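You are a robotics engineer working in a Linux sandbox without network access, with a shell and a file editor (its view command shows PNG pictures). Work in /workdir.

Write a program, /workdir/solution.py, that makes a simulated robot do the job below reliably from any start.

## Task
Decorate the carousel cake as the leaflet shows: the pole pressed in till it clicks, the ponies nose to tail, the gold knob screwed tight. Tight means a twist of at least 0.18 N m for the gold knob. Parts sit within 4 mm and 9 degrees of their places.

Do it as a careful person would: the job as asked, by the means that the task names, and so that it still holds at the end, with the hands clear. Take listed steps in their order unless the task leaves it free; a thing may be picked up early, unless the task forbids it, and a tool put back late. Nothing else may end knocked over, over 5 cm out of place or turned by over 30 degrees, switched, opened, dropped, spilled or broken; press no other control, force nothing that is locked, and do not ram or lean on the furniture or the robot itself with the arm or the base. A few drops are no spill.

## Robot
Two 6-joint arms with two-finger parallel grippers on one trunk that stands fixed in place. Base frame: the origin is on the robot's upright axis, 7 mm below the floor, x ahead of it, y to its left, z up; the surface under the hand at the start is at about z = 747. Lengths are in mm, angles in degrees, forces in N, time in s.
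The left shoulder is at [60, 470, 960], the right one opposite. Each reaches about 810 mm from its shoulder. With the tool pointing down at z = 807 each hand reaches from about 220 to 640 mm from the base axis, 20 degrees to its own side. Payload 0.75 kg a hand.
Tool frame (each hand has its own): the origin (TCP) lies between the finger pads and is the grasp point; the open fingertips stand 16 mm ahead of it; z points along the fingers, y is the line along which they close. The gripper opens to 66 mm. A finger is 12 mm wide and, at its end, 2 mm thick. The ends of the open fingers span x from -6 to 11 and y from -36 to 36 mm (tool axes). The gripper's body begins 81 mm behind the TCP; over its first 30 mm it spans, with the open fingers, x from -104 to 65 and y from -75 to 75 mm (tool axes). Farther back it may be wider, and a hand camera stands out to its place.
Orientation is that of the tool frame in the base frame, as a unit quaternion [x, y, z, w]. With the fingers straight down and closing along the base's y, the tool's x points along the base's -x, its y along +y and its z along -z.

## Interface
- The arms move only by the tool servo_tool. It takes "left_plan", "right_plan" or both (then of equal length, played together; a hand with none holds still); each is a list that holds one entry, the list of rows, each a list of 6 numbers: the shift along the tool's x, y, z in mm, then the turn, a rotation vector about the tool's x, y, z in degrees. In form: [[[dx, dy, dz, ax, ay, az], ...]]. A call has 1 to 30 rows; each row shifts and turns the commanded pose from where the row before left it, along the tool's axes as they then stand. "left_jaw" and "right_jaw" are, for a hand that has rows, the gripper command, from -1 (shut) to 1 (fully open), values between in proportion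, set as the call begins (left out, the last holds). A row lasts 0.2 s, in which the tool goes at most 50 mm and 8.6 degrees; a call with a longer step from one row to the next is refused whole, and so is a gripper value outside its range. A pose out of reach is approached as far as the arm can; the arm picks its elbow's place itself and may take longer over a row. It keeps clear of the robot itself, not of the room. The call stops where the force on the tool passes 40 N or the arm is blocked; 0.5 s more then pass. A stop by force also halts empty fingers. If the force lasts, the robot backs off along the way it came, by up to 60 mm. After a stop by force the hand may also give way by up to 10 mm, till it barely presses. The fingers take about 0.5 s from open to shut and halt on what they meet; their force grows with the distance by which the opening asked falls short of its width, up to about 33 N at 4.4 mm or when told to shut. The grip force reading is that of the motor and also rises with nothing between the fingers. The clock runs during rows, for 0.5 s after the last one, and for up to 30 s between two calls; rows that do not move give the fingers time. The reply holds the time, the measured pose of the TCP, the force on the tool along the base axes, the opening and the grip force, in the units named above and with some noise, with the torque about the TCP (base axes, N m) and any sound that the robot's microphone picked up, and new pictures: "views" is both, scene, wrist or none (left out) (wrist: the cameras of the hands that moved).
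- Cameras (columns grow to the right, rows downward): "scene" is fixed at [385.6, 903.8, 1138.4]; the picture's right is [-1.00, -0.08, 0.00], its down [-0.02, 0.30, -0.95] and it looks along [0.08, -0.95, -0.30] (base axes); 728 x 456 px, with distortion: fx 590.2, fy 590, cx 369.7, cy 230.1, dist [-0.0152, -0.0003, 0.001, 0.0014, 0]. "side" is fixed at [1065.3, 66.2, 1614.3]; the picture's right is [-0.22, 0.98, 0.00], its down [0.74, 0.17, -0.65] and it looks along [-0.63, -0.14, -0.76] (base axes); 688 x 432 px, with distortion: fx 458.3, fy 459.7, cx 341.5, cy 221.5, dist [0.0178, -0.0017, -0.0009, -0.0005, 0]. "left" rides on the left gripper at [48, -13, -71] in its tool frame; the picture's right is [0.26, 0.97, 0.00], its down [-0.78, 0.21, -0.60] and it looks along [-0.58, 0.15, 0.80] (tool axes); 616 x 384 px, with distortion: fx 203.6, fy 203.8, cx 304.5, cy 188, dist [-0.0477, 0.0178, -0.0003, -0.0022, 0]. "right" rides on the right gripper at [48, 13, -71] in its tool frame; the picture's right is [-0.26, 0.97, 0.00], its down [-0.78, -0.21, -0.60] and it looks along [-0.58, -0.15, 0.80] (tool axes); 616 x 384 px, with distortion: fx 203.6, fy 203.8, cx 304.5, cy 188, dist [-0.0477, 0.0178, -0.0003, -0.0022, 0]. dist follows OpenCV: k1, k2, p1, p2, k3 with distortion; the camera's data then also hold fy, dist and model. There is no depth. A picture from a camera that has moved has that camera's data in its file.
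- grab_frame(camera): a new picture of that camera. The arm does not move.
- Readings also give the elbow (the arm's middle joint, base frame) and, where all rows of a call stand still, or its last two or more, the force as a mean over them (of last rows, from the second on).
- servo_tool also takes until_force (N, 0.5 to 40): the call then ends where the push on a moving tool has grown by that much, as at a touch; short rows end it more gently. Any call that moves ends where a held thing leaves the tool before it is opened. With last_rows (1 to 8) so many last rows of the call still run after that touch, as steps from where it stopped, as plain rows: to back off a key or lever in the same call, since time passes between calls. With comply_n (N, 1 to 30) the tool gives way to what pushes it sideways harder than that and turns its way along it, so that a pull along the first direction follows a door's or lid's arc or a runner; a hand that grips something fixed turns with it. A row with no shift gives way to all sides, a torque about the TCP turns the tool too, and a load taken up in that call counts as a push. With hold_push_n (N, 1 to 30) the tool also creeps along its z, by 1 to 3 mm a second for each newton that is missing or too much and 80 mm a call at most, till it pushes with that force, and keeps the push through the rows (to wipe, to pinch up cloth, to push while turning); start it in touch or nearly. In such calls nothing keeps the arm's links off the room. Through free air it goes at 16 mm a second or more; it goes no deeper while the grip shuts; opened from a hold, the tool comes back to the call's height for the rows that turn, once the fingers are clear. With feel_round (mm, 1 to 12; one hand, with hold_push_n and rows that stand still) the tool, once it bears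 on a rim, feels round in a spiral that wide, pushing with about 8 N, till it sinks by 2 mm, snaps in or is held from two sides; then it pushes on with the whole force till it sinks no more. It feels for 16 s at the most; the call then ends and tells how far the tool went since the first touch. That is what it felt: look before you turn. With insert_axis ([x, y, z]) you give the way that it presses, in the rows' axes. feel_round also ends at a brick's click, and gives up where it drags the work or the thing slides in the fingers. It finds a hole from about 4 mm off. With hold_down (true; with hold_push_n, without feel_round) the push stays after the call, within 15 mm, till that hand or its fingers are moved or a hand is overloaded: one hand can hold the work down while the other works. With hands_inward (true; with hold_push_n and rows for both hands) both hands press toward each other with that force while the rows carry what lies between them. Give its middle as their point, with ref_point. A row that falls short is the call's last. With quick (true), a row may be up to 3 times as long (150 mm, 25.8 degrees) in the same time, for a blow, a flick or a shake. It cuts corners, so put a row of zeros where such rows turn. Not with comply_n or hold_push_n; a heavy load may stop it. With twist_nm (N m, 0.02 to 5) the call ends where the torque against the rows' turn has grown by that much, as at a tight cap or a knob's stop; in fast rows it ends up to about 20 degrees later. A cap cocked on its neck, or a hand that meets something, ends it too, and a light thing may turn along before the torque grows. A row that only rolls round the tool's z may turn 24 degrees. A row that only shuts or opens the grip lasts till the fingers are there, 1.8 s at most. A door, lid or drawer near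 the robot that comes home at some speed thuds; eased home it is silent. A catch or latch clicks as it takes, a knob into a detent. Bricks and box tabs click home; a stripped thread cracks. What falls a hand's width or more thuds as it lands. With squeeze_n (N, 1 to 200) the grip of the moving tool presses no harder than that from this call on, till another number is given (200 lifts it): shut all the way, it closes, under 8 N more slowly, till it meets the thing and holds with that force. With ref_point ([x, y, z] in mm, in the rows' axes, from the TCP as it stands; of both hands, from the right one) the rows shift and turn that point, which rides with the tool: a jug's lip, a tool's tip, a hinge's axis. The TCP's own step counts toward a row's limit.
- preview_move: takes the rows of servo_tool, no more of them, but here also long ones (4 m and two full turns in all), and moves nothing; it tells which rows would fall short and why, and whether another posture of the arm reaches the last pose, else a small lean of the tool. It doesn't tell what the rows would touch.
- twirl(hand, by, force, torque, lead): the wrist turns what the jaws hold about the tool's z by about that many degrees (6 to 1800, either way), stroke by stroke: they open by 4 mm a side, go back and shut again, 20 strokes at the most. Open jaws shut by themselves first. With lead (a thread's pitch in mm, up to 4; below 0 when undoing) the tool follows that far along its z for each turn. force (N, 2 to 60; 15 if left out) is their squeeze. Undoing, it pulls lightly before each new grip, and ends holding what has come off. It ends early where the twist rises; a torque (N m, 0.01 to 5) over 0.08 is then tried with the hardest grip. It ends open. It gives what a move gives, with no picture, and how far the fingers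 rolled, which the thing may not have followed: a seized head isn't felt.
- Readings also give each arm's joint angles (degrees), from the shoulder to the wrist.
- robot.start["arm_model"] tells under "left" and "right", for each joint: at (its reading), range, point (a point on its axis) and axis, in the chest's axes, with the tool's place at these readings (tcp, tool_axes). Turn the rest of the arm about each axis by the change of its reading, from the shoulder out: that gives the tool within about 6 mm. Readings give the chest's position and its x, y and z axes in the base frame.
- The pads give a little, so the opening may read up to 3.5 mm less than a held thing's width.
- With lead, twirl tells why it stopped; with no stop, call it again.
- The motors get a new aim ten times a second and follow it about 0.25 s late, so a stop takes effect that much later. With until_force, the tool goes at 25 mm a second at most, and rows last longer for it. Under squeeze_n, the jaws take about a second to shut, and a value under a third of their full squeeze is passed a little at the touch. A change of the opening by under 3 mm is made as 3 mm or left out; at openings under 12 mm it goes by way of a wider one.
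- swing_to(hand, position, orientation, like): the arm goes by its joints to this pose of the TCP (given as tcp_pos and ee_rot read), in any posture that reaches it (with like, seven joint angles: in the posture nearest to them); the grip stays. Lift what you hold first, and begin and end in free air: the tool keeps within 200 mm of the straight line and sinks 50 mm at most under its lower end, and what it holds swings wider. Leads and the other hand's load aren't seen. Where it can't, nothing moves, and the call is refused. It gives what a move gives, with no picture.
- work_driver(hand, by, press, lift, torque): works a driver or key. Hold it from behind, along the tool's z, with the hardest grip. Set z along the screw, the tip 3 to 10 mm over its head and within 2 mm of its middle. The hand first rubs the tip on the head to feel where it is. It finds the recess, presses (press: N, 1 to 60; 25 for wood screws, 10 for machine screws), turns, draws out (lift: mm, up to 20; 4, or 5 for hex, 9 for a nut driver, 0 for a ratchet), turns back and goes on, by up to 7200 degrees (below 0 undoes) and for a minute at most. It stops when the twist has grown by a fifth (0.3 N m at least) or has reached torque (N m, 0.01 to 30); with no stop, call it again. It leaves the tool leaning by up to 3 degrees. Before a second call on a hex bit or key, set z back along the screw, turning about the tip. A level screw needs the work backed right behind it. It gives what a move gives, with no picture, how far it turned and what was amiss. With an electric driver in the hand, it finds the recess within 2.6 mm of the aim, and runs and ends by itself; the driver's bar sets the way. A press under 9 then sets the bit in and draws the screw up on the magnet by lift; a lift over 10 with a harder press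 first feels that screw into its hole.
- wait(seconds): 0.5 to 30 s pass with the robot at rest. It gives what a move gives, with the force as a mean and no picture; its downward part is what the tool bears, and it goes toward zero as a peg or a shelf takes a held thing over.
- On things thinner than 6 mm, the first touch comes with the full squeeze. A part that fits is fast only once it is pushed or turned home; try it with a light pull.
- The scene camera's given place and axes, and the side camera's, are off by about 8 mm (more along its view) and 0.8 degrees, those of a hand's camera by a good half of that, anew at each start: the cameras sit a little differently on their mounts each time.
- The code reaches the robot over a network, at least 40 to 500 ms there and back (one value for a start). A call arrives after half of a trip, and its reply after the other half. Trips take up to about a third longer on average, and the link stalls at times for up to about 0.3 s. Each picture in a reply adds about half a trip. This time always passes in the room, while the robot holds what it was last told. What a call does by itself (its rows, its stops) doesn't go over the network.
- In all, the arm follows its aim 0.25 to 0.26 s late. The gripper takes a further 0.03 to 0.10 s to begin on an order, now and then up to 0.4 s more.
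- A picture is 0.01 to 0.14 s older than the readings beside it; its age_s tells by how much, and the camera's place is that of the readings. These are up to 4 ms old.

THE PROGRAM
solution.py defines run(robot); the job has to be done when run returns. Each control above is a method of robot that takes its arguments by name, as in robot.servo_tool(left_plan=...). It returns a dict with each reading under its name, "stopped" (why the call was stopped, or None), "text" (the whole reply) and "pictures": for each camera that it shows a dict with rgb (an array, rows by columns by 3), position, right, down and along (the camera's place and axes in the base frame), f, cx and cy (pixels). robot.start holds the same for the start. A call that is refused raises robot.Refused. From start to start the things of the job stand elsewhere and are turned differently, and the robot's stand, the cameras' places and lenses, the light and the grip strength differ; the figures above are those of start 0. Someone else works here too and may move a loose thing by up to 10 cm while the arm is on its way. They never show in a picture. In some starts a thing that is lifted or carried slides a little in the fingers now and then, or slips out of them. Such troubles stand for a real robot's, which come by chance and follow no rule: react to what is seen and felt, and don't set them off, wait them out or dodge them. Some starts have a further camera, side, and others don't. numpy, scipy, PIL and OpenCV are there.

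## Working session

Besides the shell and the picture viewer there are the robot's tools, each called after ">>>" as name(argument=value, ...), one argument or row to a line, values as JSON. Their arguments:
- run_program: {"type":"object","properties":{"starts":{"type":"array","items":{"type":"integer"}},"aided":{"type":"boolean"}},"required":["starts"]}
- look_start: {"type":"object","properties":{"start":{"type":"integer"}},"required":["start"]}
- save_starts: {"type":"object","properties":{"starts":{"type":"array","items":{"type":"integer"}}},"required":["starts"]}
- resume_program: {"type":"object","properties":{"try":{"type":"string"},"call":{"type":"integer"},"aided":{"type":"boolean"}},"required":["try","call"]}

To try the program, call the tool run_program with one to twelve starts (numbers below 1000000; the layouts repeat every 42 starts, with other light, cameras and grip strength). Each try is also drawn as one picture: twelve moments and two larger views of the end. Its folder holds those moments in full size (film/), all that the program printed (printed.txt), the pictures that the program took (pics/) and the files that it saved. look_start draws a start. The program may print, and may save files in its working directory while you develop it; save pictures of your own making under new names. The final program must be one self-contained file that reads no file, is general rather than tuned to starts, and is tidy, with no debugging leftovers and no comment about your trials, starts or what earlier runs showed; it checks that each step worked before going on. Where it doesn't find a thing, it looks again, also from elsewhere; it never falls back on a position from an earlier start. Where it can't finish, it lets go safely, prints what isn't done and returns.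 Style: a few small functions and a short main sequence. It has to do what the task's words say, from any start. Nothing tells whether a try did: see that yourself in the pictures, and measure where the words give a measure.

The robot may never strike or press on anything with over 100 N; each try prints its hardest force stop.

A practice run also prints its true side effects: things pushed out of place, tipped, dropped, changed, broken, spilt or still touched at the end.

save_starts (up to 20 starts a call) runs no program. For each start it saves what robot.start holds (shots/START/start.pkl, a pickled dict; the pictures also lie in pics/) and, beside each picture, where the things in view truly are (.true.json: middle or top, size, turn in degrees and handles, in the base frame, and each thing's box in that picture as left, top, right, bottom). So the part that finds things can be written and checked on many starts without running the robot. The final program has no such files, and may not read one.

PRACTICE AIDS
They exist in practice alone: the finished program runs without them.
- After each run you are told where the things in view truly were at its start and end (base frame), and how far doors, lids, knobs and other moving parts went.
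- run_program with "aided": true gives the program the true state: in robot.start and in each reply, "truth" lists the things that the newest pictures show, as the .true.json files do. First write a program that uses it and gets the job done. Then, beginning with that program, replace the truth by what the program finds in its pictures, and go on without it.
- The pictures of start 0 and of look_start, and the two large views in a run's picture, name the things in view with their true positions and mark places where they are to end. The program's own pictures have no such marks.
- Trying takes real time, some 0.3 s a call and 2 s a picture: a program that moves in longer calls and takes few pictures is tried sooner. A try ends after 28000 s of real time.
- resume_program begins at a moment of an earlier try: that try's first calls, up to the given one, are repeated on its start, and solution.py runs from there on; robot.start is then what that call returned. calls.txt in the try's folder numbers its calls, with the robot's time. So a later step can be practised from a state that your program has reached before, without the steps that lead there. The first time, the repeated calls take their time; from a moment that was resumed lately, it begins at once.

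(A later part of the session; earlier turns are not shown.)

```bash
cd /workdir && cat src/d_arm.py src/e_calibrate.py
```

```text
# ---------------------------------------------------------------- one arm

HOME = np.array([0.0, -25, 115, 0, 75, 0])
JOINT_PLAY = np.array([0.15, 0.6, 0.25, 0.03, 0.03, 0.03])
JOINT_STIFFNESS = np.array([150, 265, 227, 15, 37, 12])
LEAST_STEP = 0.09
# How far off the camera's mount (6), the shoulder's mount (6), the joints' zeros (6) and their sag (4) may be.
FAULT_SPREAD = np.array([6, 6, 10, 0.6, 0.6, 0.6, 1.5, 1.5, 1.5, 0.3, 0.3, 0.01, 1, 1, 1, 3, 3, 3, 0.5, 0.5, 0.5, 0.5])


class Trouble(Exception):
    """A step did not work."""


def joint_error(faults, joints):
    _, lift, bend, roll, pitch, _ = np.moveaxis(joints, -1, 0)
    forearm = sin(lift + bend)
    loads = [sin(lift + 11) + 0.6 * forearm - 1.2, forearm - 1, forearm * sin(roll) * sin(pitch),
             forearm * cos(roll) * cos(pitch) + cos(lift + bend) * sin(pitch)]
    error = np.zeros_like(joints) + faults[12:18]
    error[..., 1:5] += faults[18:] * np.stack(loads, -1)
    return error


def stretch(start, end, length, angle):
    """Even steps of the joints, in none of which the tool goes or turns farther than that."""
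    poses = link_poses(np.linspace(start, end, 9))[1]
    rows = np.array([to_row(inv(a) @ b) for a, b in zip(poses, poses[1:])])
    steps = 8 * max(norm(rows[:, :3], axis=1).max() / length, norm(rows[:, 3:], axis=1).max() / angle)
    return list(np.linspace(start, end, int(steps) + 2)[1:])


class Arm:
    """Moves one arm in true joint angles, allowing for the faults of its readings and the play in its joints."""

    def __init__(self, robot, name, side):
        self.robot, self.name, self.side = robot, name, side
        self.shoulder, self.tips = shift(60, 470 * side, 960), np.eye(4)
        self.faults, self.lead = 0 * FAULT_SPREAD, np.zeros(6)
        self.held, self.grip = None, None   # the thing in the hand, and its pose in the tool's frame
        self.note(robot.start)
        self.mount = inv(self.shoulder @ link_poses(self.reading)[1]) @ camera_pose(robot.start["pictures"][name])

    def note(self, reply):
        pose = shift(*reply[f"{self.name}_tcp_pos"])
        pose[:3, :3] = Rotation.from_quat(reply[f"{self.name}_ee_rot"]).as_matrix()
        self.read_pose(pose)
        self.opening, self.reply = reply[f"{self.name}_grip_width"], reply

    def read_pose(self, pose):
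        self.reading = solve_joints(within_reach(inv(self.shoulder) @ pose, 605.5))

    def camera_at(self, reading, faults):
        flange = link_poses(reading + joint_error(faults, reading))[1]
        return self.shoulder @ from_row(faults[6:]) @ flange @ self.mount @ from_row(faults)

    @property
    def stand(self):
        return self.shoulder @ from_row(self.faults[6:])

    @property
    def joints(self):
        return self.reading + joint_error(self.faults, self.reading)

    @property
    def tool(self):
        return self.tool_at(self.joints)

    def tool_at(self, joints):
        return self.stand @ link_poses(joints)[1] @ self.tips

    def solve(self, tools):
        return solve_joints(inv(self.stand) @ tools @ inv(self.tips))

    def solve_nearest(self, tool, reach=603):
        return solve_joints(within_reach(inv(self.stand) @ tool @ inv(self.tips), reach))

    def bodies(self, joints, opening, camera=True):
        return [(hand_shape(round(opening), self.side * camera), self.tool_at(joints)),
                (FOREARM_SHAPE, self.stand @ link_poses(joints)[0])]

    def send(self, rows, **options):
        for first in range(0, len(rows), 30):
            plan = [np.round(rows[first:first + 30], 4).tolist()]
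            self.note(self.robot.servo_tool(**{f"{self.name}_plan": plan}, **options))
            if self.reply["stopped"]:
                self.lead = np.zeros(6)
                raise Trouble(f"the {self.name} arm was stopped: {self.reply['stopped']}")

    def give(self):
        """How far each joint gives way for each newton with which the tool presses down."""
        heights = self.tool_at(self.joints + np.eye(7, 6) * 0.01)[:, 2, 3] / 1000
        return np.degrees((heights[6] - heights[:6]) / np.radians(0.01) / JOINT_STIFFNESS)

    def follow(self, path, push=0.0, **options):
        """Go through these joint angles, the command leading each joint by its play and by a downward push.

        Without a push, a lag beyond the play is taken for sag and stays in the command.
        """
        path = np.vstack([self.reading, path - joint_error(self.faults, np.array(path))])
        commands, lead = [self.reading + self.lead], np.clip(self.lead, -JOINT_PLAY, JOINT_PLAY)
        for joints, step in zip(path[1:] + push * self.give(), np.diff(path, axis=0)):
            lead = np.where(abs(step) > LEAST_STEP, JOINT_PLAY * np.sign(step), lead)
            commands += stretch(commands[-1], joints + lead, 48, 8.3)
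        poses = link_poses(commands)[1]
        self.send([to_row(inv(a) @ b) for a, b in zip(poses, poses[1:])], **options)
        self.lead = commands[-1] - self.reading
        if not push:
            self.lead = np.clip(self.lead, -JOINT_PLAY, JOINT_PLAY)

    def sweep(self, waypoints, **options):
        """Go by the joints from waypoint to waypoint, slowing down at each."""
        path = [self.joints]
        for joints in waypoints:
            path += stretch(path[-1], joints, 38, 7)
            path.insert(-1, 0.25 * path[-2] + 0.75 * joints)
        self.follow(path[1:], **options)

    def glide(self, goal, step=15.0, **options):
        """Take the tool straight to a pose."""
        row = to_row(inv(self.tool) @ goal)
        shares = np.linspace(0, 1, int(max(norm(row[:3]), 2.5 * norm(row[3:])) / step) + 2)[1:]
        self.follow([self.solve_nearest(between(self.tool, goal, share)) for share in shares], **options)

    def settle(self, goal, tolerance, point=(0, 0, 0)):
        """Correct the tool's pose in free air till that point of it is where the goal would have it."""
        for _ in range(7):
            if norm((apply(goal, point) - apply(self.tool, point)) * [1, 1, 0.6]) < tolerance:
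                break
            self.glide(between(self.tool, goal, 0.8))

    def jaw(self, opening):
        return {f"{self.name}_jaw": float(np.clip(opening / 33 - 1, -1, 1))}

    def snap(self):
        picture = self.robot.grab_frame(camera=self.name)["pictures"][self.name]
        self.read_pose(camera_pose(picture) @ inv(self.mount))
        return View(picture, self.camera_at(self.reading, self.faults), self.bodies(self.joints, self.opening, False))


# ---------------------------------------------------------------- calibration

# Place of the tool, azimuth and lean, mirrored for the right hand.
SURVEY = [(250, 80, 1020, 0, 3), (330, 180, 1000, -35, 25), (410, 140, 1000, -40, 4), (470, 210, 1010, -105, 10),
          (480, 320, 1000, 0, -8), (400, 240, 1010, 70, 12), (520, 480, 1000, -10, -5), (470, 560, 1000, -80, 25),
          (330, 330, 1040, -40, 48), (250, 380, 1010, 5, 3)]


def features(view):
    """The directions (camera axes) and descriptors of the small features in a view."""
    def ray(pixels):
        flat = (pixels - [340, 240]) / 600
        square = (flat ** 2).sum(-1, keepdims=True)
        return np.concatenate([2 * flat, 1 - square], -1) / (1 + square)

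    source = view.project_local(ray(np.dstack(np.meshgrid(np.arange(680.0), np.arange(480.0)))))
    grey = cv2.remap(cv2.cvtColor(view.rgb, cv2.COLOR_RGB2GRAY), source.astype(np.float32), None, cv2.INTER_CUBIC,
                     borderMode=cv2.BORDER_REPLICATE)
    sift = cv2.SIFT_create(2000, contrastThreshold=0.012, enable_precise_upscale=True)
    spots, looks = sift.detectAndCompute(grey, view.shows(source).astype(np.uint8))
    small = np.array([spot.size < 9 for spot in spots])
    return ray(np.array([spot.pt for spot in spots]))[small], np.sqrt(looks / looks.sum(1)[:, None])[small]


def match_features(views):
    """Rows of two view numbers and the two directions in which they show the same feature of the room."""
    found, rows = [features(view) for view in views], []
    for (i, (rays, looks)), (j, (other_rays, other_looks)) in combinations(enumerate(found), 2):
        similar = looks @ other_looks.T
        each, partner = np.arange(len(looks)), similar.argmax(1)
        mutual, best = similar.argmax(0)[partner] == each, similar[each, partner]
        similar[each, partner] = 0
        on_hand = norm(rays - other_rays[partner], axis=1) < 0.02
        good = mutual & (1 - best < 0.6 * (1 - similar.max(1))) & ~on_hand
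        rows.append(np.c_[np.full((good.sum(), 2), [i, j]), rays[good], other_rays[partner[good]]])
    return np.concatenate(rows)


def calibrate(arms, readings, views):
    """Find the arms' faults that make the lines of sight to each feature meet; readings and views go by arm."""
    matches = match_features(sum(views, []))
    first, second = matches[:, :2].T.astype(int)

    def misses(faults):
        cameras = np.concatenate(list(map(Arm.camera_at, arms, readings, np.split(faults, 2))))
        one = np.einsum("nij,nj->ni", cameras[first, :3, :3], matches[:, 2:5])
        two = np.einsum("nij,nj->ni", cameras[second, :3, :3], matches[:, 5:])
        base = cameras[first, :3, 3] - cameras[second, :3, 3]
        across, other = np.cross(base, one), np.cross(base, two)
        return views[0][0].focus[0] * (across * two).sum(1) / np.sqrt((across ** 2 + other ** 2).sum(1))

    spread = np.tile(FAULT_SPREAD, 2)
    faults = 0 * spread
    for scale in (10, 8, 6, 4, 3, 2, 1.5, 1, 0.7, 0.5, 0.4) + (0.3,) * 6:
        miss = misses(faults)
        slopes = np.transpose([(misses(faults + 1e-4 * axis) - miss) / 1e-4 for axis in np.eye(len(faults))])
        weight = 1 / (scale + miss ** 2 / (4 * scale)) ** 2
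        matrix = slopes.T @ (slopes * weight[:, None]) + np.diag(spread ** -2.0)
        faults -= np.linalg.solve(matrix, slopes.T @ (weight * miss) + faults / spread ** 2)
    return np.split(faults, 2)


def adopt_faults(arm, faults, readings, views):
    """Take on the faults, measure where the fingertips are, and give the views their true poses."""
    for view in views:
        view.pose, view.blockers = arm.mount @ from_row(faults), []
    arm.faults, arm.tips = faults, fit_shape(FINGERTIPS, np.eye(4), [1, 1, 2, 0, 0, 0], views, [], -1e4)[0]
    for view, reading in zip(views, readings):
        view.pose = arm.camera_at(reading, faults)
        view.blockers = arm.bodies(reading + joint_error(faults, reading), arm.opening, False)


def survey(arms):
    """Look over the table with both hands from high up, calibrate them, and give the views."""
    readings, views = np.zeros((2, len(SURVEY), 6)), [[], []]
    for arm in arms[::-1]:
        arm.sweep([HOME])
    for index, arm in enumerate(arms):
        for number, (x, y, z, azimuth, lean) in enumerate(SURVEY):
            arm.sweep([arm.solve(shift(x, arm.side * y - 60, z) @ pointing(arm.side * azimuth, lean))])
            views[index].append(arm.snap())
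            readings[index, number] = arm.reading
        arm.sweep([HOME])
    for share in zip(arms, calibrate(arms, readings, views), readings, views):
        adopt_faults(*share)
    return sum(views, [])
```

```bash
cd /workdir && cat src/f_scene.py src/g_plan.py; cat dev/hook.py dev/e6.py dev/e7.py
```

```text
# ---------------------------------------------------------------- finding the things

GRID = 4.0
CLEARLY_SEEN = 0.58
WORK_AREA = (170, -820), (960, 680)


@dataclass(eq=False)
class Thing:
    kind: Kind
    pose: np.ndarray
    base: "Thing" = None    # what it stands in or on, unless that is the table

    @property
    def place(self):
        return self.pose[:3, 3]


class Mosaic:
    """The views laid together from above: how much each spot at a height over the table has a colour."""

    def __init__(self, views, known, table, low, high):
        self.masks, self.layers = {view: view.uncovered(known) for view in views}, {}
        self.grid = np.dstack(np.meshgrid(*map(np.arange, low, high, (GRID, GRID)), table, indexing="ij"))

    def layer(self, height, colour):
        if (height, colour) not in self.layers:
            total, count = 0.0, 0.7
            for view, mask in self.masks.items():
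                pixels = view.project(self.grid + height * UP).astype(np.float32)
                tones = view.tones(pixels)
                weight = cv2.remap(mask, pixels, None, cv2.INTER_NEAREST) * (1 - likeness(tones, COLOUR["hand"]))
                total, count = total + weight * likeness(tones, colour) ** 2, count + weight
            self.layers[height, colour] = total / count
        return self.layers[height, colour]

    def match(self, shape, pose):
        """For each spot, how much more the shape's colours show within its outline than round it."""
        points, colours = shape.top_view(pose, GRID)
        met, rise = np.isfinite(points[..., 2]), 8 * (1 + shape.radius // 100)
        distance, nearest = ndimage.distance_transform_edt(~met, return_indices=True)
        heights, colours = np.round(points[..., 2][tuple(nearest)] / rise) * rise, colours[tuple(nearest)]
        marks, halo = met & (colours != COLOUR["unknown"]), ~met & (distance < 3.5)
        kernel = (marks / marks.sum() - halo / halo.sum()).astype(np.float32)
        return sum(cv2.filter2D(self.layer(height, colour), -1, kernel * (heights == height) * (colours == colour))
                   for height, colour in set(zip(heights[marks], colours[marks])))

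    def candidates(self, shape, postures, count):
        """The likeliest poses of the shape."""
        scores = np.array([self.match(shape, pose) for pose in postures])
        best = scores.max(0)
        for _ in range(count):
            i, j = np.unravel_index(best.argmax(), best.shape)
            yield shift(*self.grid[i, j]) @ postures[scores[:, i, j].argmax()]
            best[norm(self.grid - self.grid[i, j], axis=-1) < 20] = 0


def turned(kind, posture=np.eye(4)):
    """The posture in as many turns about the vertical as a search needs."""
    return [turn("z", yaw) @ posture for yaw in np.arange(0, kind.period or 1, min(30, 900 / kind.shape.radius) + 3)]


class Scene:
    """Where the arms, the table and the things on it are."""

    def __init__(self, arms):
        self.arms, self.things, self.table = arms, [], 742.0

    def __getitem__(self, kind):
        return next(thing for thing in self.things if thing.kind is kind)

    def bodies(self, *but):
        return [(thing.kind.shape, thing.pose) for thing in self.things if thing not in but]

    def other(self, arm):
        return self.arms[arm is self.arms[0]]

    def cloud(self, *but):
        return np.concatenate([apply(pose, shape.cloud) for shape, pose in self.bodies(*but)])

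    def look(self, arm):
        view, other = arm.snap(), self.other(arm)
        view.blockers += other.bodies(other.joints, other.opening)
        if arm.held:
            self.move(arm.held, arm.tool @ arm.grip)
        return view

    def locate(self, thing, views, spread, frame=None):
        """Correct a thing's pose from the views. False if they do not show it there."""
        pose, seen = fit_shape(thing.kind.shape, thing.pose, spread, views, self.bodies(thing), self.table, frame)
        if seen > CLEARLY_SEEN:
            self.move(thing, pose)
        return seen > CLEARLY_SEEN

    def move(self, thing, pose):
        """Give a thing a new pose; what stands on it goes along."""
        for other in self.things:
            if other.base is thing:
                self.move(other, pose @ inv(thing.pose) @ other.pose)
        thing.pose = pose

    def best_fit(self, kind, poses, spread, views, but=None):
        """Of the fits that begin at these poses, the one that the views bear out best, and how well."""
        fits = [fit_shape(kind.shape, pose, spread, views, self.bodies(but), self.table) for pose in poses]
        return max(fits, key=lambda fit: fit[1])

    def search_table(self, kind, views, area=WORK_AREA, but=None):
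        mosaic = Mosaic(views, self.bodies(but), self.table, *area)
        spread = [5, 5, 1.5 if self.things else 8, 0, 0, 5 * bool(kind.period)]
        return self.best_fit(kind, mosaic.candidates(kind.shape, turned(kind), 6), spread, views, but)

    def search_holes(self, kind, holder, holes, views, but=None):
        poses = [holder.pose @ upright(hole, yaw + 30) for hole in holes for yaw in np.arange(0, kind.period or 1, 60)]
        return self.best_fit(kind, poses, [1.5, 1.5, 1, 2.5, 2.5, 20 * bool(kind.period)], views, but)


def is_pink(pony, views):
    """Whether the sugar of the pony at this pose is pink rather than white."""
    spots = apply(pony, [[(-11, 0, 41), (8, 0, 38), (11, 0, 49), (15, 0, 55)]])
    tones = np.concatenate([view.tones(view.project(spots))[view.shows(view.project(spots))] for view in views])
    return np.average(tones[:, 1] - tones[:, 2], weights=likeness(tones, COLOUR["sugar"]) ** 2) > 0.12


# ---------------------------------------------------------------- planning

PAD = np.array([2.25, 0.0, 11.0])
SPARE, HOPELESS, TURN_STEP = 10, 25, 7.5
AZIMUTHS, LEANS = np.arange(0, 360, TURN_STEP), np.arange(-21, 71, 7)


def crowding(bodies, points, table, margin):
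    """A cost that is 0 while the bodies keep that margin from the points and the table, and great if they touch."""
    gaps = np.concatenate([np.r_[shape.gaps(apply(inv(pose), points), margin),
                                 min((shape.points @ pose[2, :3]).min() + pose[2, 3] - table, margin)]
                           for shape, pose in bodies])
    return ((1 - gaps / margin) ** 2).sum() + 10 * np.maximum(1 - gaps, 0).sum()


def strain(joints):
    """A cost for joint angles near or past their limits."""
    margin = joint_margin(joints)
    return np.where(margin < 0, np.inf, (np.maximum(20 - margin, 0) / 12) ** 2 + (joints[..., 3] / 150) ** 2)


@lru_cache(maxsize=None)
def grips_on(kind):
    """The tool's poses in the frame of a gripped thing, by height, lean and azimuth."""
    return np.array([[shift(z=height + 5 * cos(lean) + 5 * abs(sin(lean))) @ pointing(AZIMUTHS, lean) @ shift(*-PAD)
                      for lean in LEANS] for height in kind.grips])


@lru_cache(maxsize=None)
def own_costs(kind, side):
    """How awkward each grip is on a thing by itself."""
    grips, hand = grips_on(kind), hand_shape(kind.width + SPARE, side)
    costs = [crowding([(hand, grip)], kind.shape.cloud, -np.inf, 12) for grip in grips.reshape(-1, 4, 4)]
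    rank = np.arange(len(grips))[:, None, None]
    return np.reshape(costs, grips.shape[:3]) - min(costs) + ((LEANS[:, None] - 15) / 60) ** 2 + 0.2 * rank


def place_costs(scene, arm, thing, pose, rise):
    """How awkward each grip is for the arm, with the thing at that pose and risen above it."""
    tools, points = pose @ grips_on(thing.kind), scene.cloud(thing)
    joints, points = arm.solve(tools), points[norm(points - pose[:3, 3], axis=1) < 400]
    costs = np.maximum(strain(joints), strain(arm.solve(shift(z=rise) @ tools)))
    for index in zip(*np.nonzero(costs + own_costs(thing.kind, arm.side) < HOPELESS)):
        costs[index] += crowding(arm.bodies(joints[index], thing.kind.width + SPARE), points, scene.table, 12)
    return costs


def obstacles(scene, arm):
    other = scene.other(arm)
    return np.concatenate([scene.cloud(arm.held)] + [apply(pose, shape.cloud)
                                                     for shape, pose in other.bodies(other.joints, other.opening)])


def travel(scene, arm, goal, opening=None):
    """Go to these joint angles by the route that keeps the hand and its load best clear of everything."""
    points, width = obstacles(scene, arm), opening or arm.opening

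    def raised(joints, height):
        tool = arm.tool_at(joints)
        joints = arm.solve_nearest(shift(z=max(scene.table + height - tool[2, 3], 0)) @ tool, 600)
        return np.clip(joints, JOINT_LOW - 3, JOINT_HIGH + 3)

    def cost(route):
        total = 0
        for start, end in zip([arm.joints] + route, route):
            for joints in stretch(start, end, 20, 8):
                load = [(arm.held.kind.shape, arm.tool_at(joints) @ arm.grip)] if arm.held else []
                total += 0.02 + crowding(arm.bodies(joints, width) + load, points, scene.table, 30)
        return total

    routes = [[raised(arm.joints, height), *detour, raised(goal, height), goal]
              for height in (130, 190, 250, 310, 370, 430) for detour in ([], [raised(HOME, height)])]
    arm.sweep(min([[goal]] + routes, key=cost), **(arm.jaw(opening) if opening else {}))


import pickle,time,os,sys
np.set_printoptions(precision=2,suppress=True,linewidth=200)
LOG=open('log.txt','w',buffering=1);T0=time.time();CALLS=[0];PANELS=[]
KINDS={k.name:k for k in list(globals().values()) if isinstance(k,Kind)}
def log(*a): print('[%d]'%CALLS[0],*a,file=LOG)
class Proxy:
    def __init__(s,robot): s.r=robot;s.start=robot.start
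    def __getattr__(s,name):
        def call(**kw):
            r=getattr(s.r,name)(**kw);CALLS[0]+=1
            extra={k:v for k,v in r.items() if k not in s.start and 'mean force' not in k and 'allow a turn' not in k and k!='taken'}
            if extra or r['stopped']: log('REPLY',name,extra,r['stopped'])
            return r
        return call
def save_state(scene,**more):
    T=scene.things;ix=lambda t:None if t is None else T.index(t)
    pickle.dump(dict(calls=CALLS[0],table=scene.table,things=[(t.kind.name,t.pose,ix(t.base)) for t in T],more=more,extra={k:v for k,v in vars(scene).items() if k not in('arms','things','table','views')},arms=[(a.faults,a.tips,a.lead,a.mount,ix(a.held),a.grip) for a in scene.arms]),open(f'state_{CALLS[0]}.pkl','wb'));log('STATE saved','%.0fs'%(time.time()-T0))
def load_state(robot,f):
    D=pickle.load(open(f,'rb'));st=dict(robot.r.wait(seconds=.5));st['pictures']=pickle.load(open('/workdir/shots/0/start.pkl','rb'))['pictures'];robot.start=st
    scene=Scene([Arm(robot,'left',1),Arm(robot,'right',-1)]);scene.table=D['table'];CALLS[0]=D['calls']+1;vars(scene).update(D['extra'])
    T=scene.things=[Thing(KINDS[n],p) for n,p,_ in D['things']]
    for t,(_,_,b) in zip(T,D['things']): t.base=None if b is None else T[b]
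    for a,x in zip(scene.arms,D['arms']): a.faults,a.tips,a.lead,a.mount,h,a.grip=x;a.held=None if h is None else T[h]
    return scene
def overlay(view,body,others,table,label,size=300):
    s,p=body;o=Outline(view,s,p,others,table);px=view.project(apply(p,s.points));px=np.clip(px,0,view.rgb.shape[1::-1])
    c=(px.min(0)+px.max(0))/2;half=np.ptp(px,axis=0).max()/2+14;k=size/2/half
    im=cv2.warpAffine(view.rgb[...,::-1],np.array([[-k,0,size/2+k*c[0]],[0,-k,size/2+k*c[1]]]),(size,size),flags=cv2.INTER_CUBIC)
    if len(o.points):
        off,cl,_=o.measure(p,2)
        for a,ok in zip(o.pixels(p),(cl>.15)&(abs(off)<1.3)): cv2.circle(im,tuple(((size/2-k*(a-c))*4).round().astype(int)),3,(0,255,0) if ok else (255,0,255),-1,cv2.LINE_AA,2)
    cv2.putText(im,label,(3,14),0,.45,(0,0,0),3);cv2.putText(im,label,(3,14),0,.45,(0,255,255));return im
def _locate(self,thing,views,spread,frame=None):
    before=thing.pose;others=self.bodies(thing);snap=[(t.kind.name,t.pose) for t in self.things];ok=_L(self,thing,views,spread,frame);pose,seen=LAST[0]
    log('  locate',thing.kind.name,len(views),'seen %.2f'%seen,'' if ok else 'FAILED','d',(pose-before)[:3,3],'dtilt %.1f'%tilt_of(inv(before)@pose),'at',pose[:3,3],'tilt %.1f yaw %.1f'%(tilt_of(pose),yaw_of(pose)))
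    os.makedirs('fit',exist_ok=True);n=f'fit/{CALLS[0]:04d}_{len(os.listdir("fit")):04d}'
    for k,v in enumerate(views): cv2.imwrite(f'{n}_{k}.jpg',overlay(v,(thing.kind.shape,pose),others,self.table,'%d %s %.2f'%(CALLS[0],thing.kind.name,seen)))
    pickle.dump((snap,self.things.index(thing),[getattr(v,'n',None) for v in views],spread,frame,self.table),open(n+'.pkl','wb'))
    return ok
_L=Scene.locate;Scene.locate=_locate;LAST=[0];_F=fit_shape
def fit_shape(*a): LAST[0]=_F(*a);return LAST[0]
_K=Scene.look
def _look(self,arm):
    v=_K(self,arm);v.n=CALLS[0];os.makedirs('view',exist_ok=True);o=self.other(arm)
    cv2.imwrite(f'view/{v.n:04d}.png',v.rgb[::-1,::-1,::-1]);pickle.dump((v.focus,v.centre,v.lens,v.pose,[p for _,p in v.blockers],arm.opening,o.opening,o.side),open(f'view/{v.n:04d}.pkl','wb'));return v
Scene.look=_look
def run(robot):
    robot=Proxy(robot);S=Scene([Arm(robot,'left',1),Arm(robot,'right',-1)]);V=survey(S.arms)
    for kind in [CAKE,LEAFLET,DECK,CANOPY,RACK,BLOCK,BARREL,KNOB]+[PINK_MERINGUE]*4+[YELLOW_MERINGUE]*4:
        P,seen=S.search_table(kind,V);S.things.append(Thing(kind,P));S.table=S[CAKE].place[2];log(kind.name,seen,P[:3,3])
    for h in RACK_HOLES:
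        P,seen=S.search_holes(PINK_PONY,S[RACK],[h],V);S.things.append(Thing(PINK_PONY if is_pink(P,V) else WHITE_PONY,P,S[RACK]))
    for k,h in((POLE,POLE_HOLES),(FLAG,FLAG_HOLES)):
        P,seen=S.search_holes(k,S[BLOCK],h,V);S.things.append(Thing(k,P,S[BLOCK]))
    save_state(S)
    cake=S[CAKE];L,R=S.arms;d=cake.place-R.stand[:3,3];az=atan2(d[1],d[0])
    G=lambda a,z=0:shift(*cake.place)@shift(z=88+z)@pointing(az+a,30)@shift(*-PAD)
    travel(S,L,L.solve(shift(*cake.place+[-60,150,170])@pointing(-70,35)));S.locate(cake,[S.look(L)],[2,2,.5,0,0,2])
    for lean in (0,15,45):
        travel(S,R,R.solve_nearest(shift(*cake.place)@shift(z=120)@pointing(az,lean),595));S.locate(cake,[S.look(R)],[2,2,.5,0,0,2])
    travel(S,R,R.solve(G(-40)@shift(z=-40)),34);S.locate(cake,[S.look(R),S.look(L)],[2,2,.5,0,0,2])
    R.settle(G(-40,12),1);R.settle(G(-40),.8);log((R.tool-G(-40))[:3,3]);S.locate(cake,[S.look(R),S.look(L)],[2,2,.5,0,0,2]);save_state(S)
    R.send([np.zeros(6)],**R.jaw(0));log('opening',R.opening);g=R.tool;c=cake.pose;grip=inv(g)@c
    for a in (10,20,40,60,80,60,30,0):
        a0=yaw_of(R.tool@inv(g));R.follow([R.solve_nearest(c@turn('z',b)@inv(grip)) for b in np.linspace(a0,a,6)[1:]],push=-.01)
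        log(a,yaw_of(R.tool@inv(g)),(R.tool@grip-c)[:3,3],R.reply['right_force'],R.reply['right_wrist_torque'],R.opening)
        cake.pose=upright(np.r_[(R.tool@grip)[:2,3],S.table],yaw_of(R.tool@grip));S.locate(cake,[S.look(L)],[3,3,.5,0,0,8])
    R.send([np.zeros(6)],**R.jaw(34));R.glide(shift(z=50)@R.tool);S.locate(cake,[S.look(R),S.look(L)],[3,3,.5,0,0,8])
def run(robot):
    robot=Proxy(robot);S=load_state(robot,'/workdir/runs/012_start7/state_44.pkl')
    cake=S[CAKE];L,R=S.arms
    G=lambda z=0:shift(*cake.place)@shift(z=85+z)@pointing(90,25)@shift(*-PAD)
    travel(S,L,L.solve(shift(*cake.place+[-60,180,170])@pointing(-80,35)));S.locate(cake,[S.look(L)],[2,2,.5,0,0,2])
    travel(S,R,R.solve(G()@shift(z=-40)),34);S.locate(cake,[S.look(R),S.look(L)],[2,2,.5,0,0,2])
    R.settle(G(12),1.5);R.settle(G(),1.2);g=G();c=cake.pose
    for a in (-8,-15,-22,-30,-45,-60,-80,-70,-60,-45,-20,0,5):
        R.glide(shift(a)@g,5)
        log(a,to_row(inv(g)@R.tool)[3:],(R.tool-g)[:3,3],R.reply['right_force'],R.reply['right_wrist_torque'],R.opening)
        if a in(-30,-80,-45,5):
            cake.pose=shift((R.tool-g)[0,3])@c;S.locate(cake,[S.look(L)],[6,3,.5,0,0,3])
    R.glide(shift(-3)@R.tool);R.glide(shift(z=50)@R.tool);S.locate(cake,[S.look(R),S.look(L)],[3,3,.5,0,0,8])
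```

View /workdir/start0/pics/000_side.png

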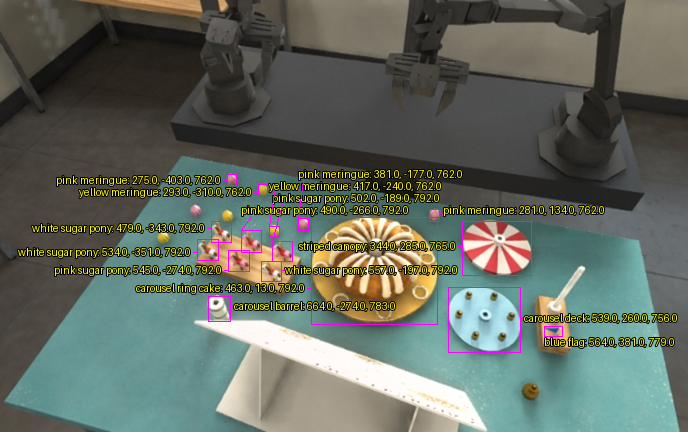

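View /workdir/start0/pics/000_scene.png

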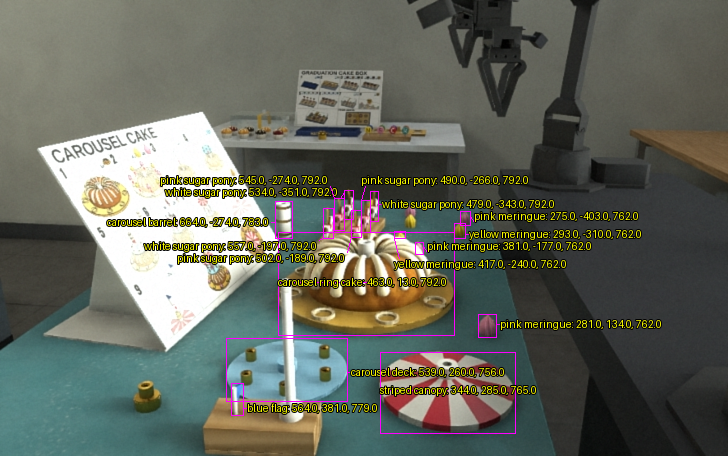

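```bash
cd /workdir && cat dev/scenes.py dev/p1.py dev/p2.py dev/show.py dev/replay.py lay.py; cat start0/pics/000_side.true.json 2>/dev/null | head -c 1500; ls shots/0 shots/0/pics runs/013_start7
```

```text
import sys,os;sys.path.insert(0,'.')
from dev.lib import *
import dev.lib as L
from lay import things as truth
KINDS={k.name:k for k in vars(L).values() if isinstance(k,Kind)}
class R: pass
r=R();r.start=pickle.load(open('/workdir/shots/0/start.pkl','rb'));ARMS=[Arm(r,'left',1),Arm(r,'right',-1)]
def scene(i):
    S=Scene(ARMS)
    if os.path.exists(f'data/scene_{i}.pkl'): S.things=[Thing(KINDS[n],p) for n,p in pickle.load(open(f'data/scene_{i}.pkl','rb'))]
    else:
        for t in truth(i):
            k=[k for n,k in KINDS.items() if n in t['name'].replace(' sugar','')][0];S.things.append(Thing(k,upright([*t['centre'][:2],t['foot_top_z'][0]],t['yaw'])@shift(-12*(k is FLAG))))
        S.things.append(Thing(LEAFLET,upright(S[CAKE].place+[215,0,0])))
        if any(t.kind is FLAG for t in S.things):
            S.things+=[Thing(BLOCK,upright(S[FLAG].place+[-28,0,-4])),Thing(POLE,upright(S[FLAG].place+[-56,0,5]))]
    S.table=S[CAKE].place[2];S[CAKE].pose=upright(S[CAKE].place,wrap(yaw_of(S[CAKE].pose),45));return S
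import sys;sys.path.insert(0,'.')
from dev.scenes import *
def f(c): return '%4.1f@%-2d'%(min(c.min(),99),LEANS[np.unravel_index(c.argmin(),c.shape)[1]]) if c.min()<1e5 else '  --   '
for i in map(int,sys.argv[1:]):
    S=scene(i);C=S[CAKE].pose;t0=time.time();m=Thing(PINK_MERINGUE,C)
    print(i,C[:3,3],'rings',*[f(np.minimum(*[grip_costs(S,a,m,C@shift(*RINGS[k]),20,6) for a in ARMS])) for k in (1,0,7,6)],end=' ')
    for kind,z in((POLE,68),(DECK,102),(BARREL,118),(PINK_PONY,0),(CANOPY,190),(KNOB,226),(FLAG,240)):
        if kind is PINK_PONY:
            print('\n     pony',end=' ');P=[Thing(kind,C@shift(z=102)@upright(SOCKETS[k],60*k+90)) for k in range(6)];S.things+=P
            for t in P: print(f(grip_costs(S,ARMS[1],t,t.pose,20,8)),end=' ')
            continue
        t=next((t for t in S.things if t.kind is kind),None);a=ARMS[kind is BARREL];known=t is not None
        if not known: t=Thing(kind,C);S.things.append(t)
        G=C@shift(z=z);c=grip_costs(S,a,t,G,kind.depth+8,8)
        if known:
            p=grip_costs(S,a,t,t.pose,30,14);c=np.min([p+np.roll(c,k,-1) for k in range(0,48,int(kind.period/7.5) or 1)],0)
        print(kind.name,f(c),end=' ');t.pose=G
    print('%.0fs'%(time.time()-t0))
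import sys;sys.path.insert(0,'.')
from dev.scenes import *
for i in map(int,sys.argv[1:]):
    S=scene(i);C0=S[CAKE].pose;m=Thing(PINK_MERINGUE,C0);S.things=[t for t in S.things if 'mer' not in t.kind.name];o=[]
    for s in (0,80,120,160):
        C=S[CAKE].pose=C0@shift(-s);gap=norm((S.cloud(S[CAKE])-C[:3,3])[:,:2],axis=1).min()-142
        c=np.array([[(place_costs(S,a,m,C@shift(*RINGS[k]),20)+own_costs(m.kind,a.side)).min() for a in ARMS] for k in (3,2,1,0,7,6)])
        o.append('%3.0f '%gap+''.join('R' if r<2.5 else 'L' if l<2.5 else 'r' if r<5 else 'l' if l<5 else '.' for l,r in c))
    print(i,C0[:2,3].round(),*o,sep=' | ')
import sys,glob,cv2,numpy as np;sys.path.insert(0,'/workdir')
from dev.plot import sheet
run,what,a,b=sys.argv[1],sys.argv[2],int(sys.argv[3]),int(sys.argv[4]);run=glob.glob(f'/workdir/runs/{run}')[0]
F=[f for f in sorted(glob.glob(f'{run}/{what}/*.[jp][pn]g')) if a<=int(f.split('/')[-1][:4])<=b];P=[]
for f in F:
    im=cv2.imread(f)
    if what=='view': cv2.putText(im,f[-8:-4],(3,14),0,.5,(0,255,255))
    P.append(im)
print(len(P));sheet(P[:24 if what=='fit' else 9],min(len(P),6 if what=='fit' else 3),'/workdir/tmp/a.png')
import sys,os;sys.path.insert(0,'/workdir')
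from dev.lib import *
import dev.lib as L
KINDS={k.name:k for k in vars(L).values() if isinstance(k,Kind)}
def rundir(r): return glob.glob(f'/workdir/runs/{r}')[0]
def view(run,n):
    f,c,lens,pose,B,o1,o2,side=pickle.load(open(f'{run}/view/{n:04d}.pkl','rb'));rgb=np.ascontiguousarray(cv2.imread(f'{run}/view/{n:04d}.png')[::-1,::-1,::-1])
    return View(dict(rgb=rgb,f=f[0],fy=f[1],cx=c[0]+.5,cy=c[1]+.5,dist=lens),pose,zip([hand_shape(round(o1)),FOREARM_SHAPE,hand_shape(round(o2),side),FOREARM_SHAPE],B))
src=open('/workdir/dev/hook.py').read();exec(src[src.index('def overlay'):src.index('def _locate')])
import pickle,json,glob,numpy as np
def things(i):
    seen={}
    for f in glob.glob(f'shots/{i}/pics/*.true.json'):
        for t in json.load(open(f))['things']:
            seen[(t['name'],tuple(t.get('centre',t.get('top'))))]=t
    return list(seen.values())
if __name__=='__main__':
  for i in range(30):
    s=pickle.load(open(f'shots/{i}/start.pkl','rb'))
    L=np.array(s['arm_model']['left']['point'][1][:2]);R=np.array(s['arm_model']['right']['point'][1][:2])
    T=things(i)
    d=lambda t:(int(np.linalg.norm(t['centre'][:2]-L)),int(np.linalg.norm(t['centre'][:2]-R)))
    g=lambda n:[t for t in T if n in t['name']]
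    c=g('cake')[0]
    print(i,L,R,'z',c['foot_top_z'][0],'cake',c['centre'][:2],c['yaw'],d(c),'deck',[d(t) for t in g('deck')],'can',[d(t) for t in g('canopy')],'flag',[d(t) for t in g('flag')],'bar',[d(t) for t in g('barrel')],'pony',max(min(d(t)) for t in g('pony')),g('pony')[0]['yaw'],'mer',[min(d(t)) for t in g('mer')],list(s['pictures']).count('side'))
runs/013_start7:
calls.txt
film
film.png
fit
log.txt
pics
printed.txt
solution.py
view

shots/0:
pics
start.pkl

shots/0/pics:
000_left.json
000_left.png
000_left.true.json
000_right.json
000_right.png
000_right.true.json
000_scene.json
000_scene.png
000_scene.true.json
000_side.json
000_side.png
000_side.true.json
```

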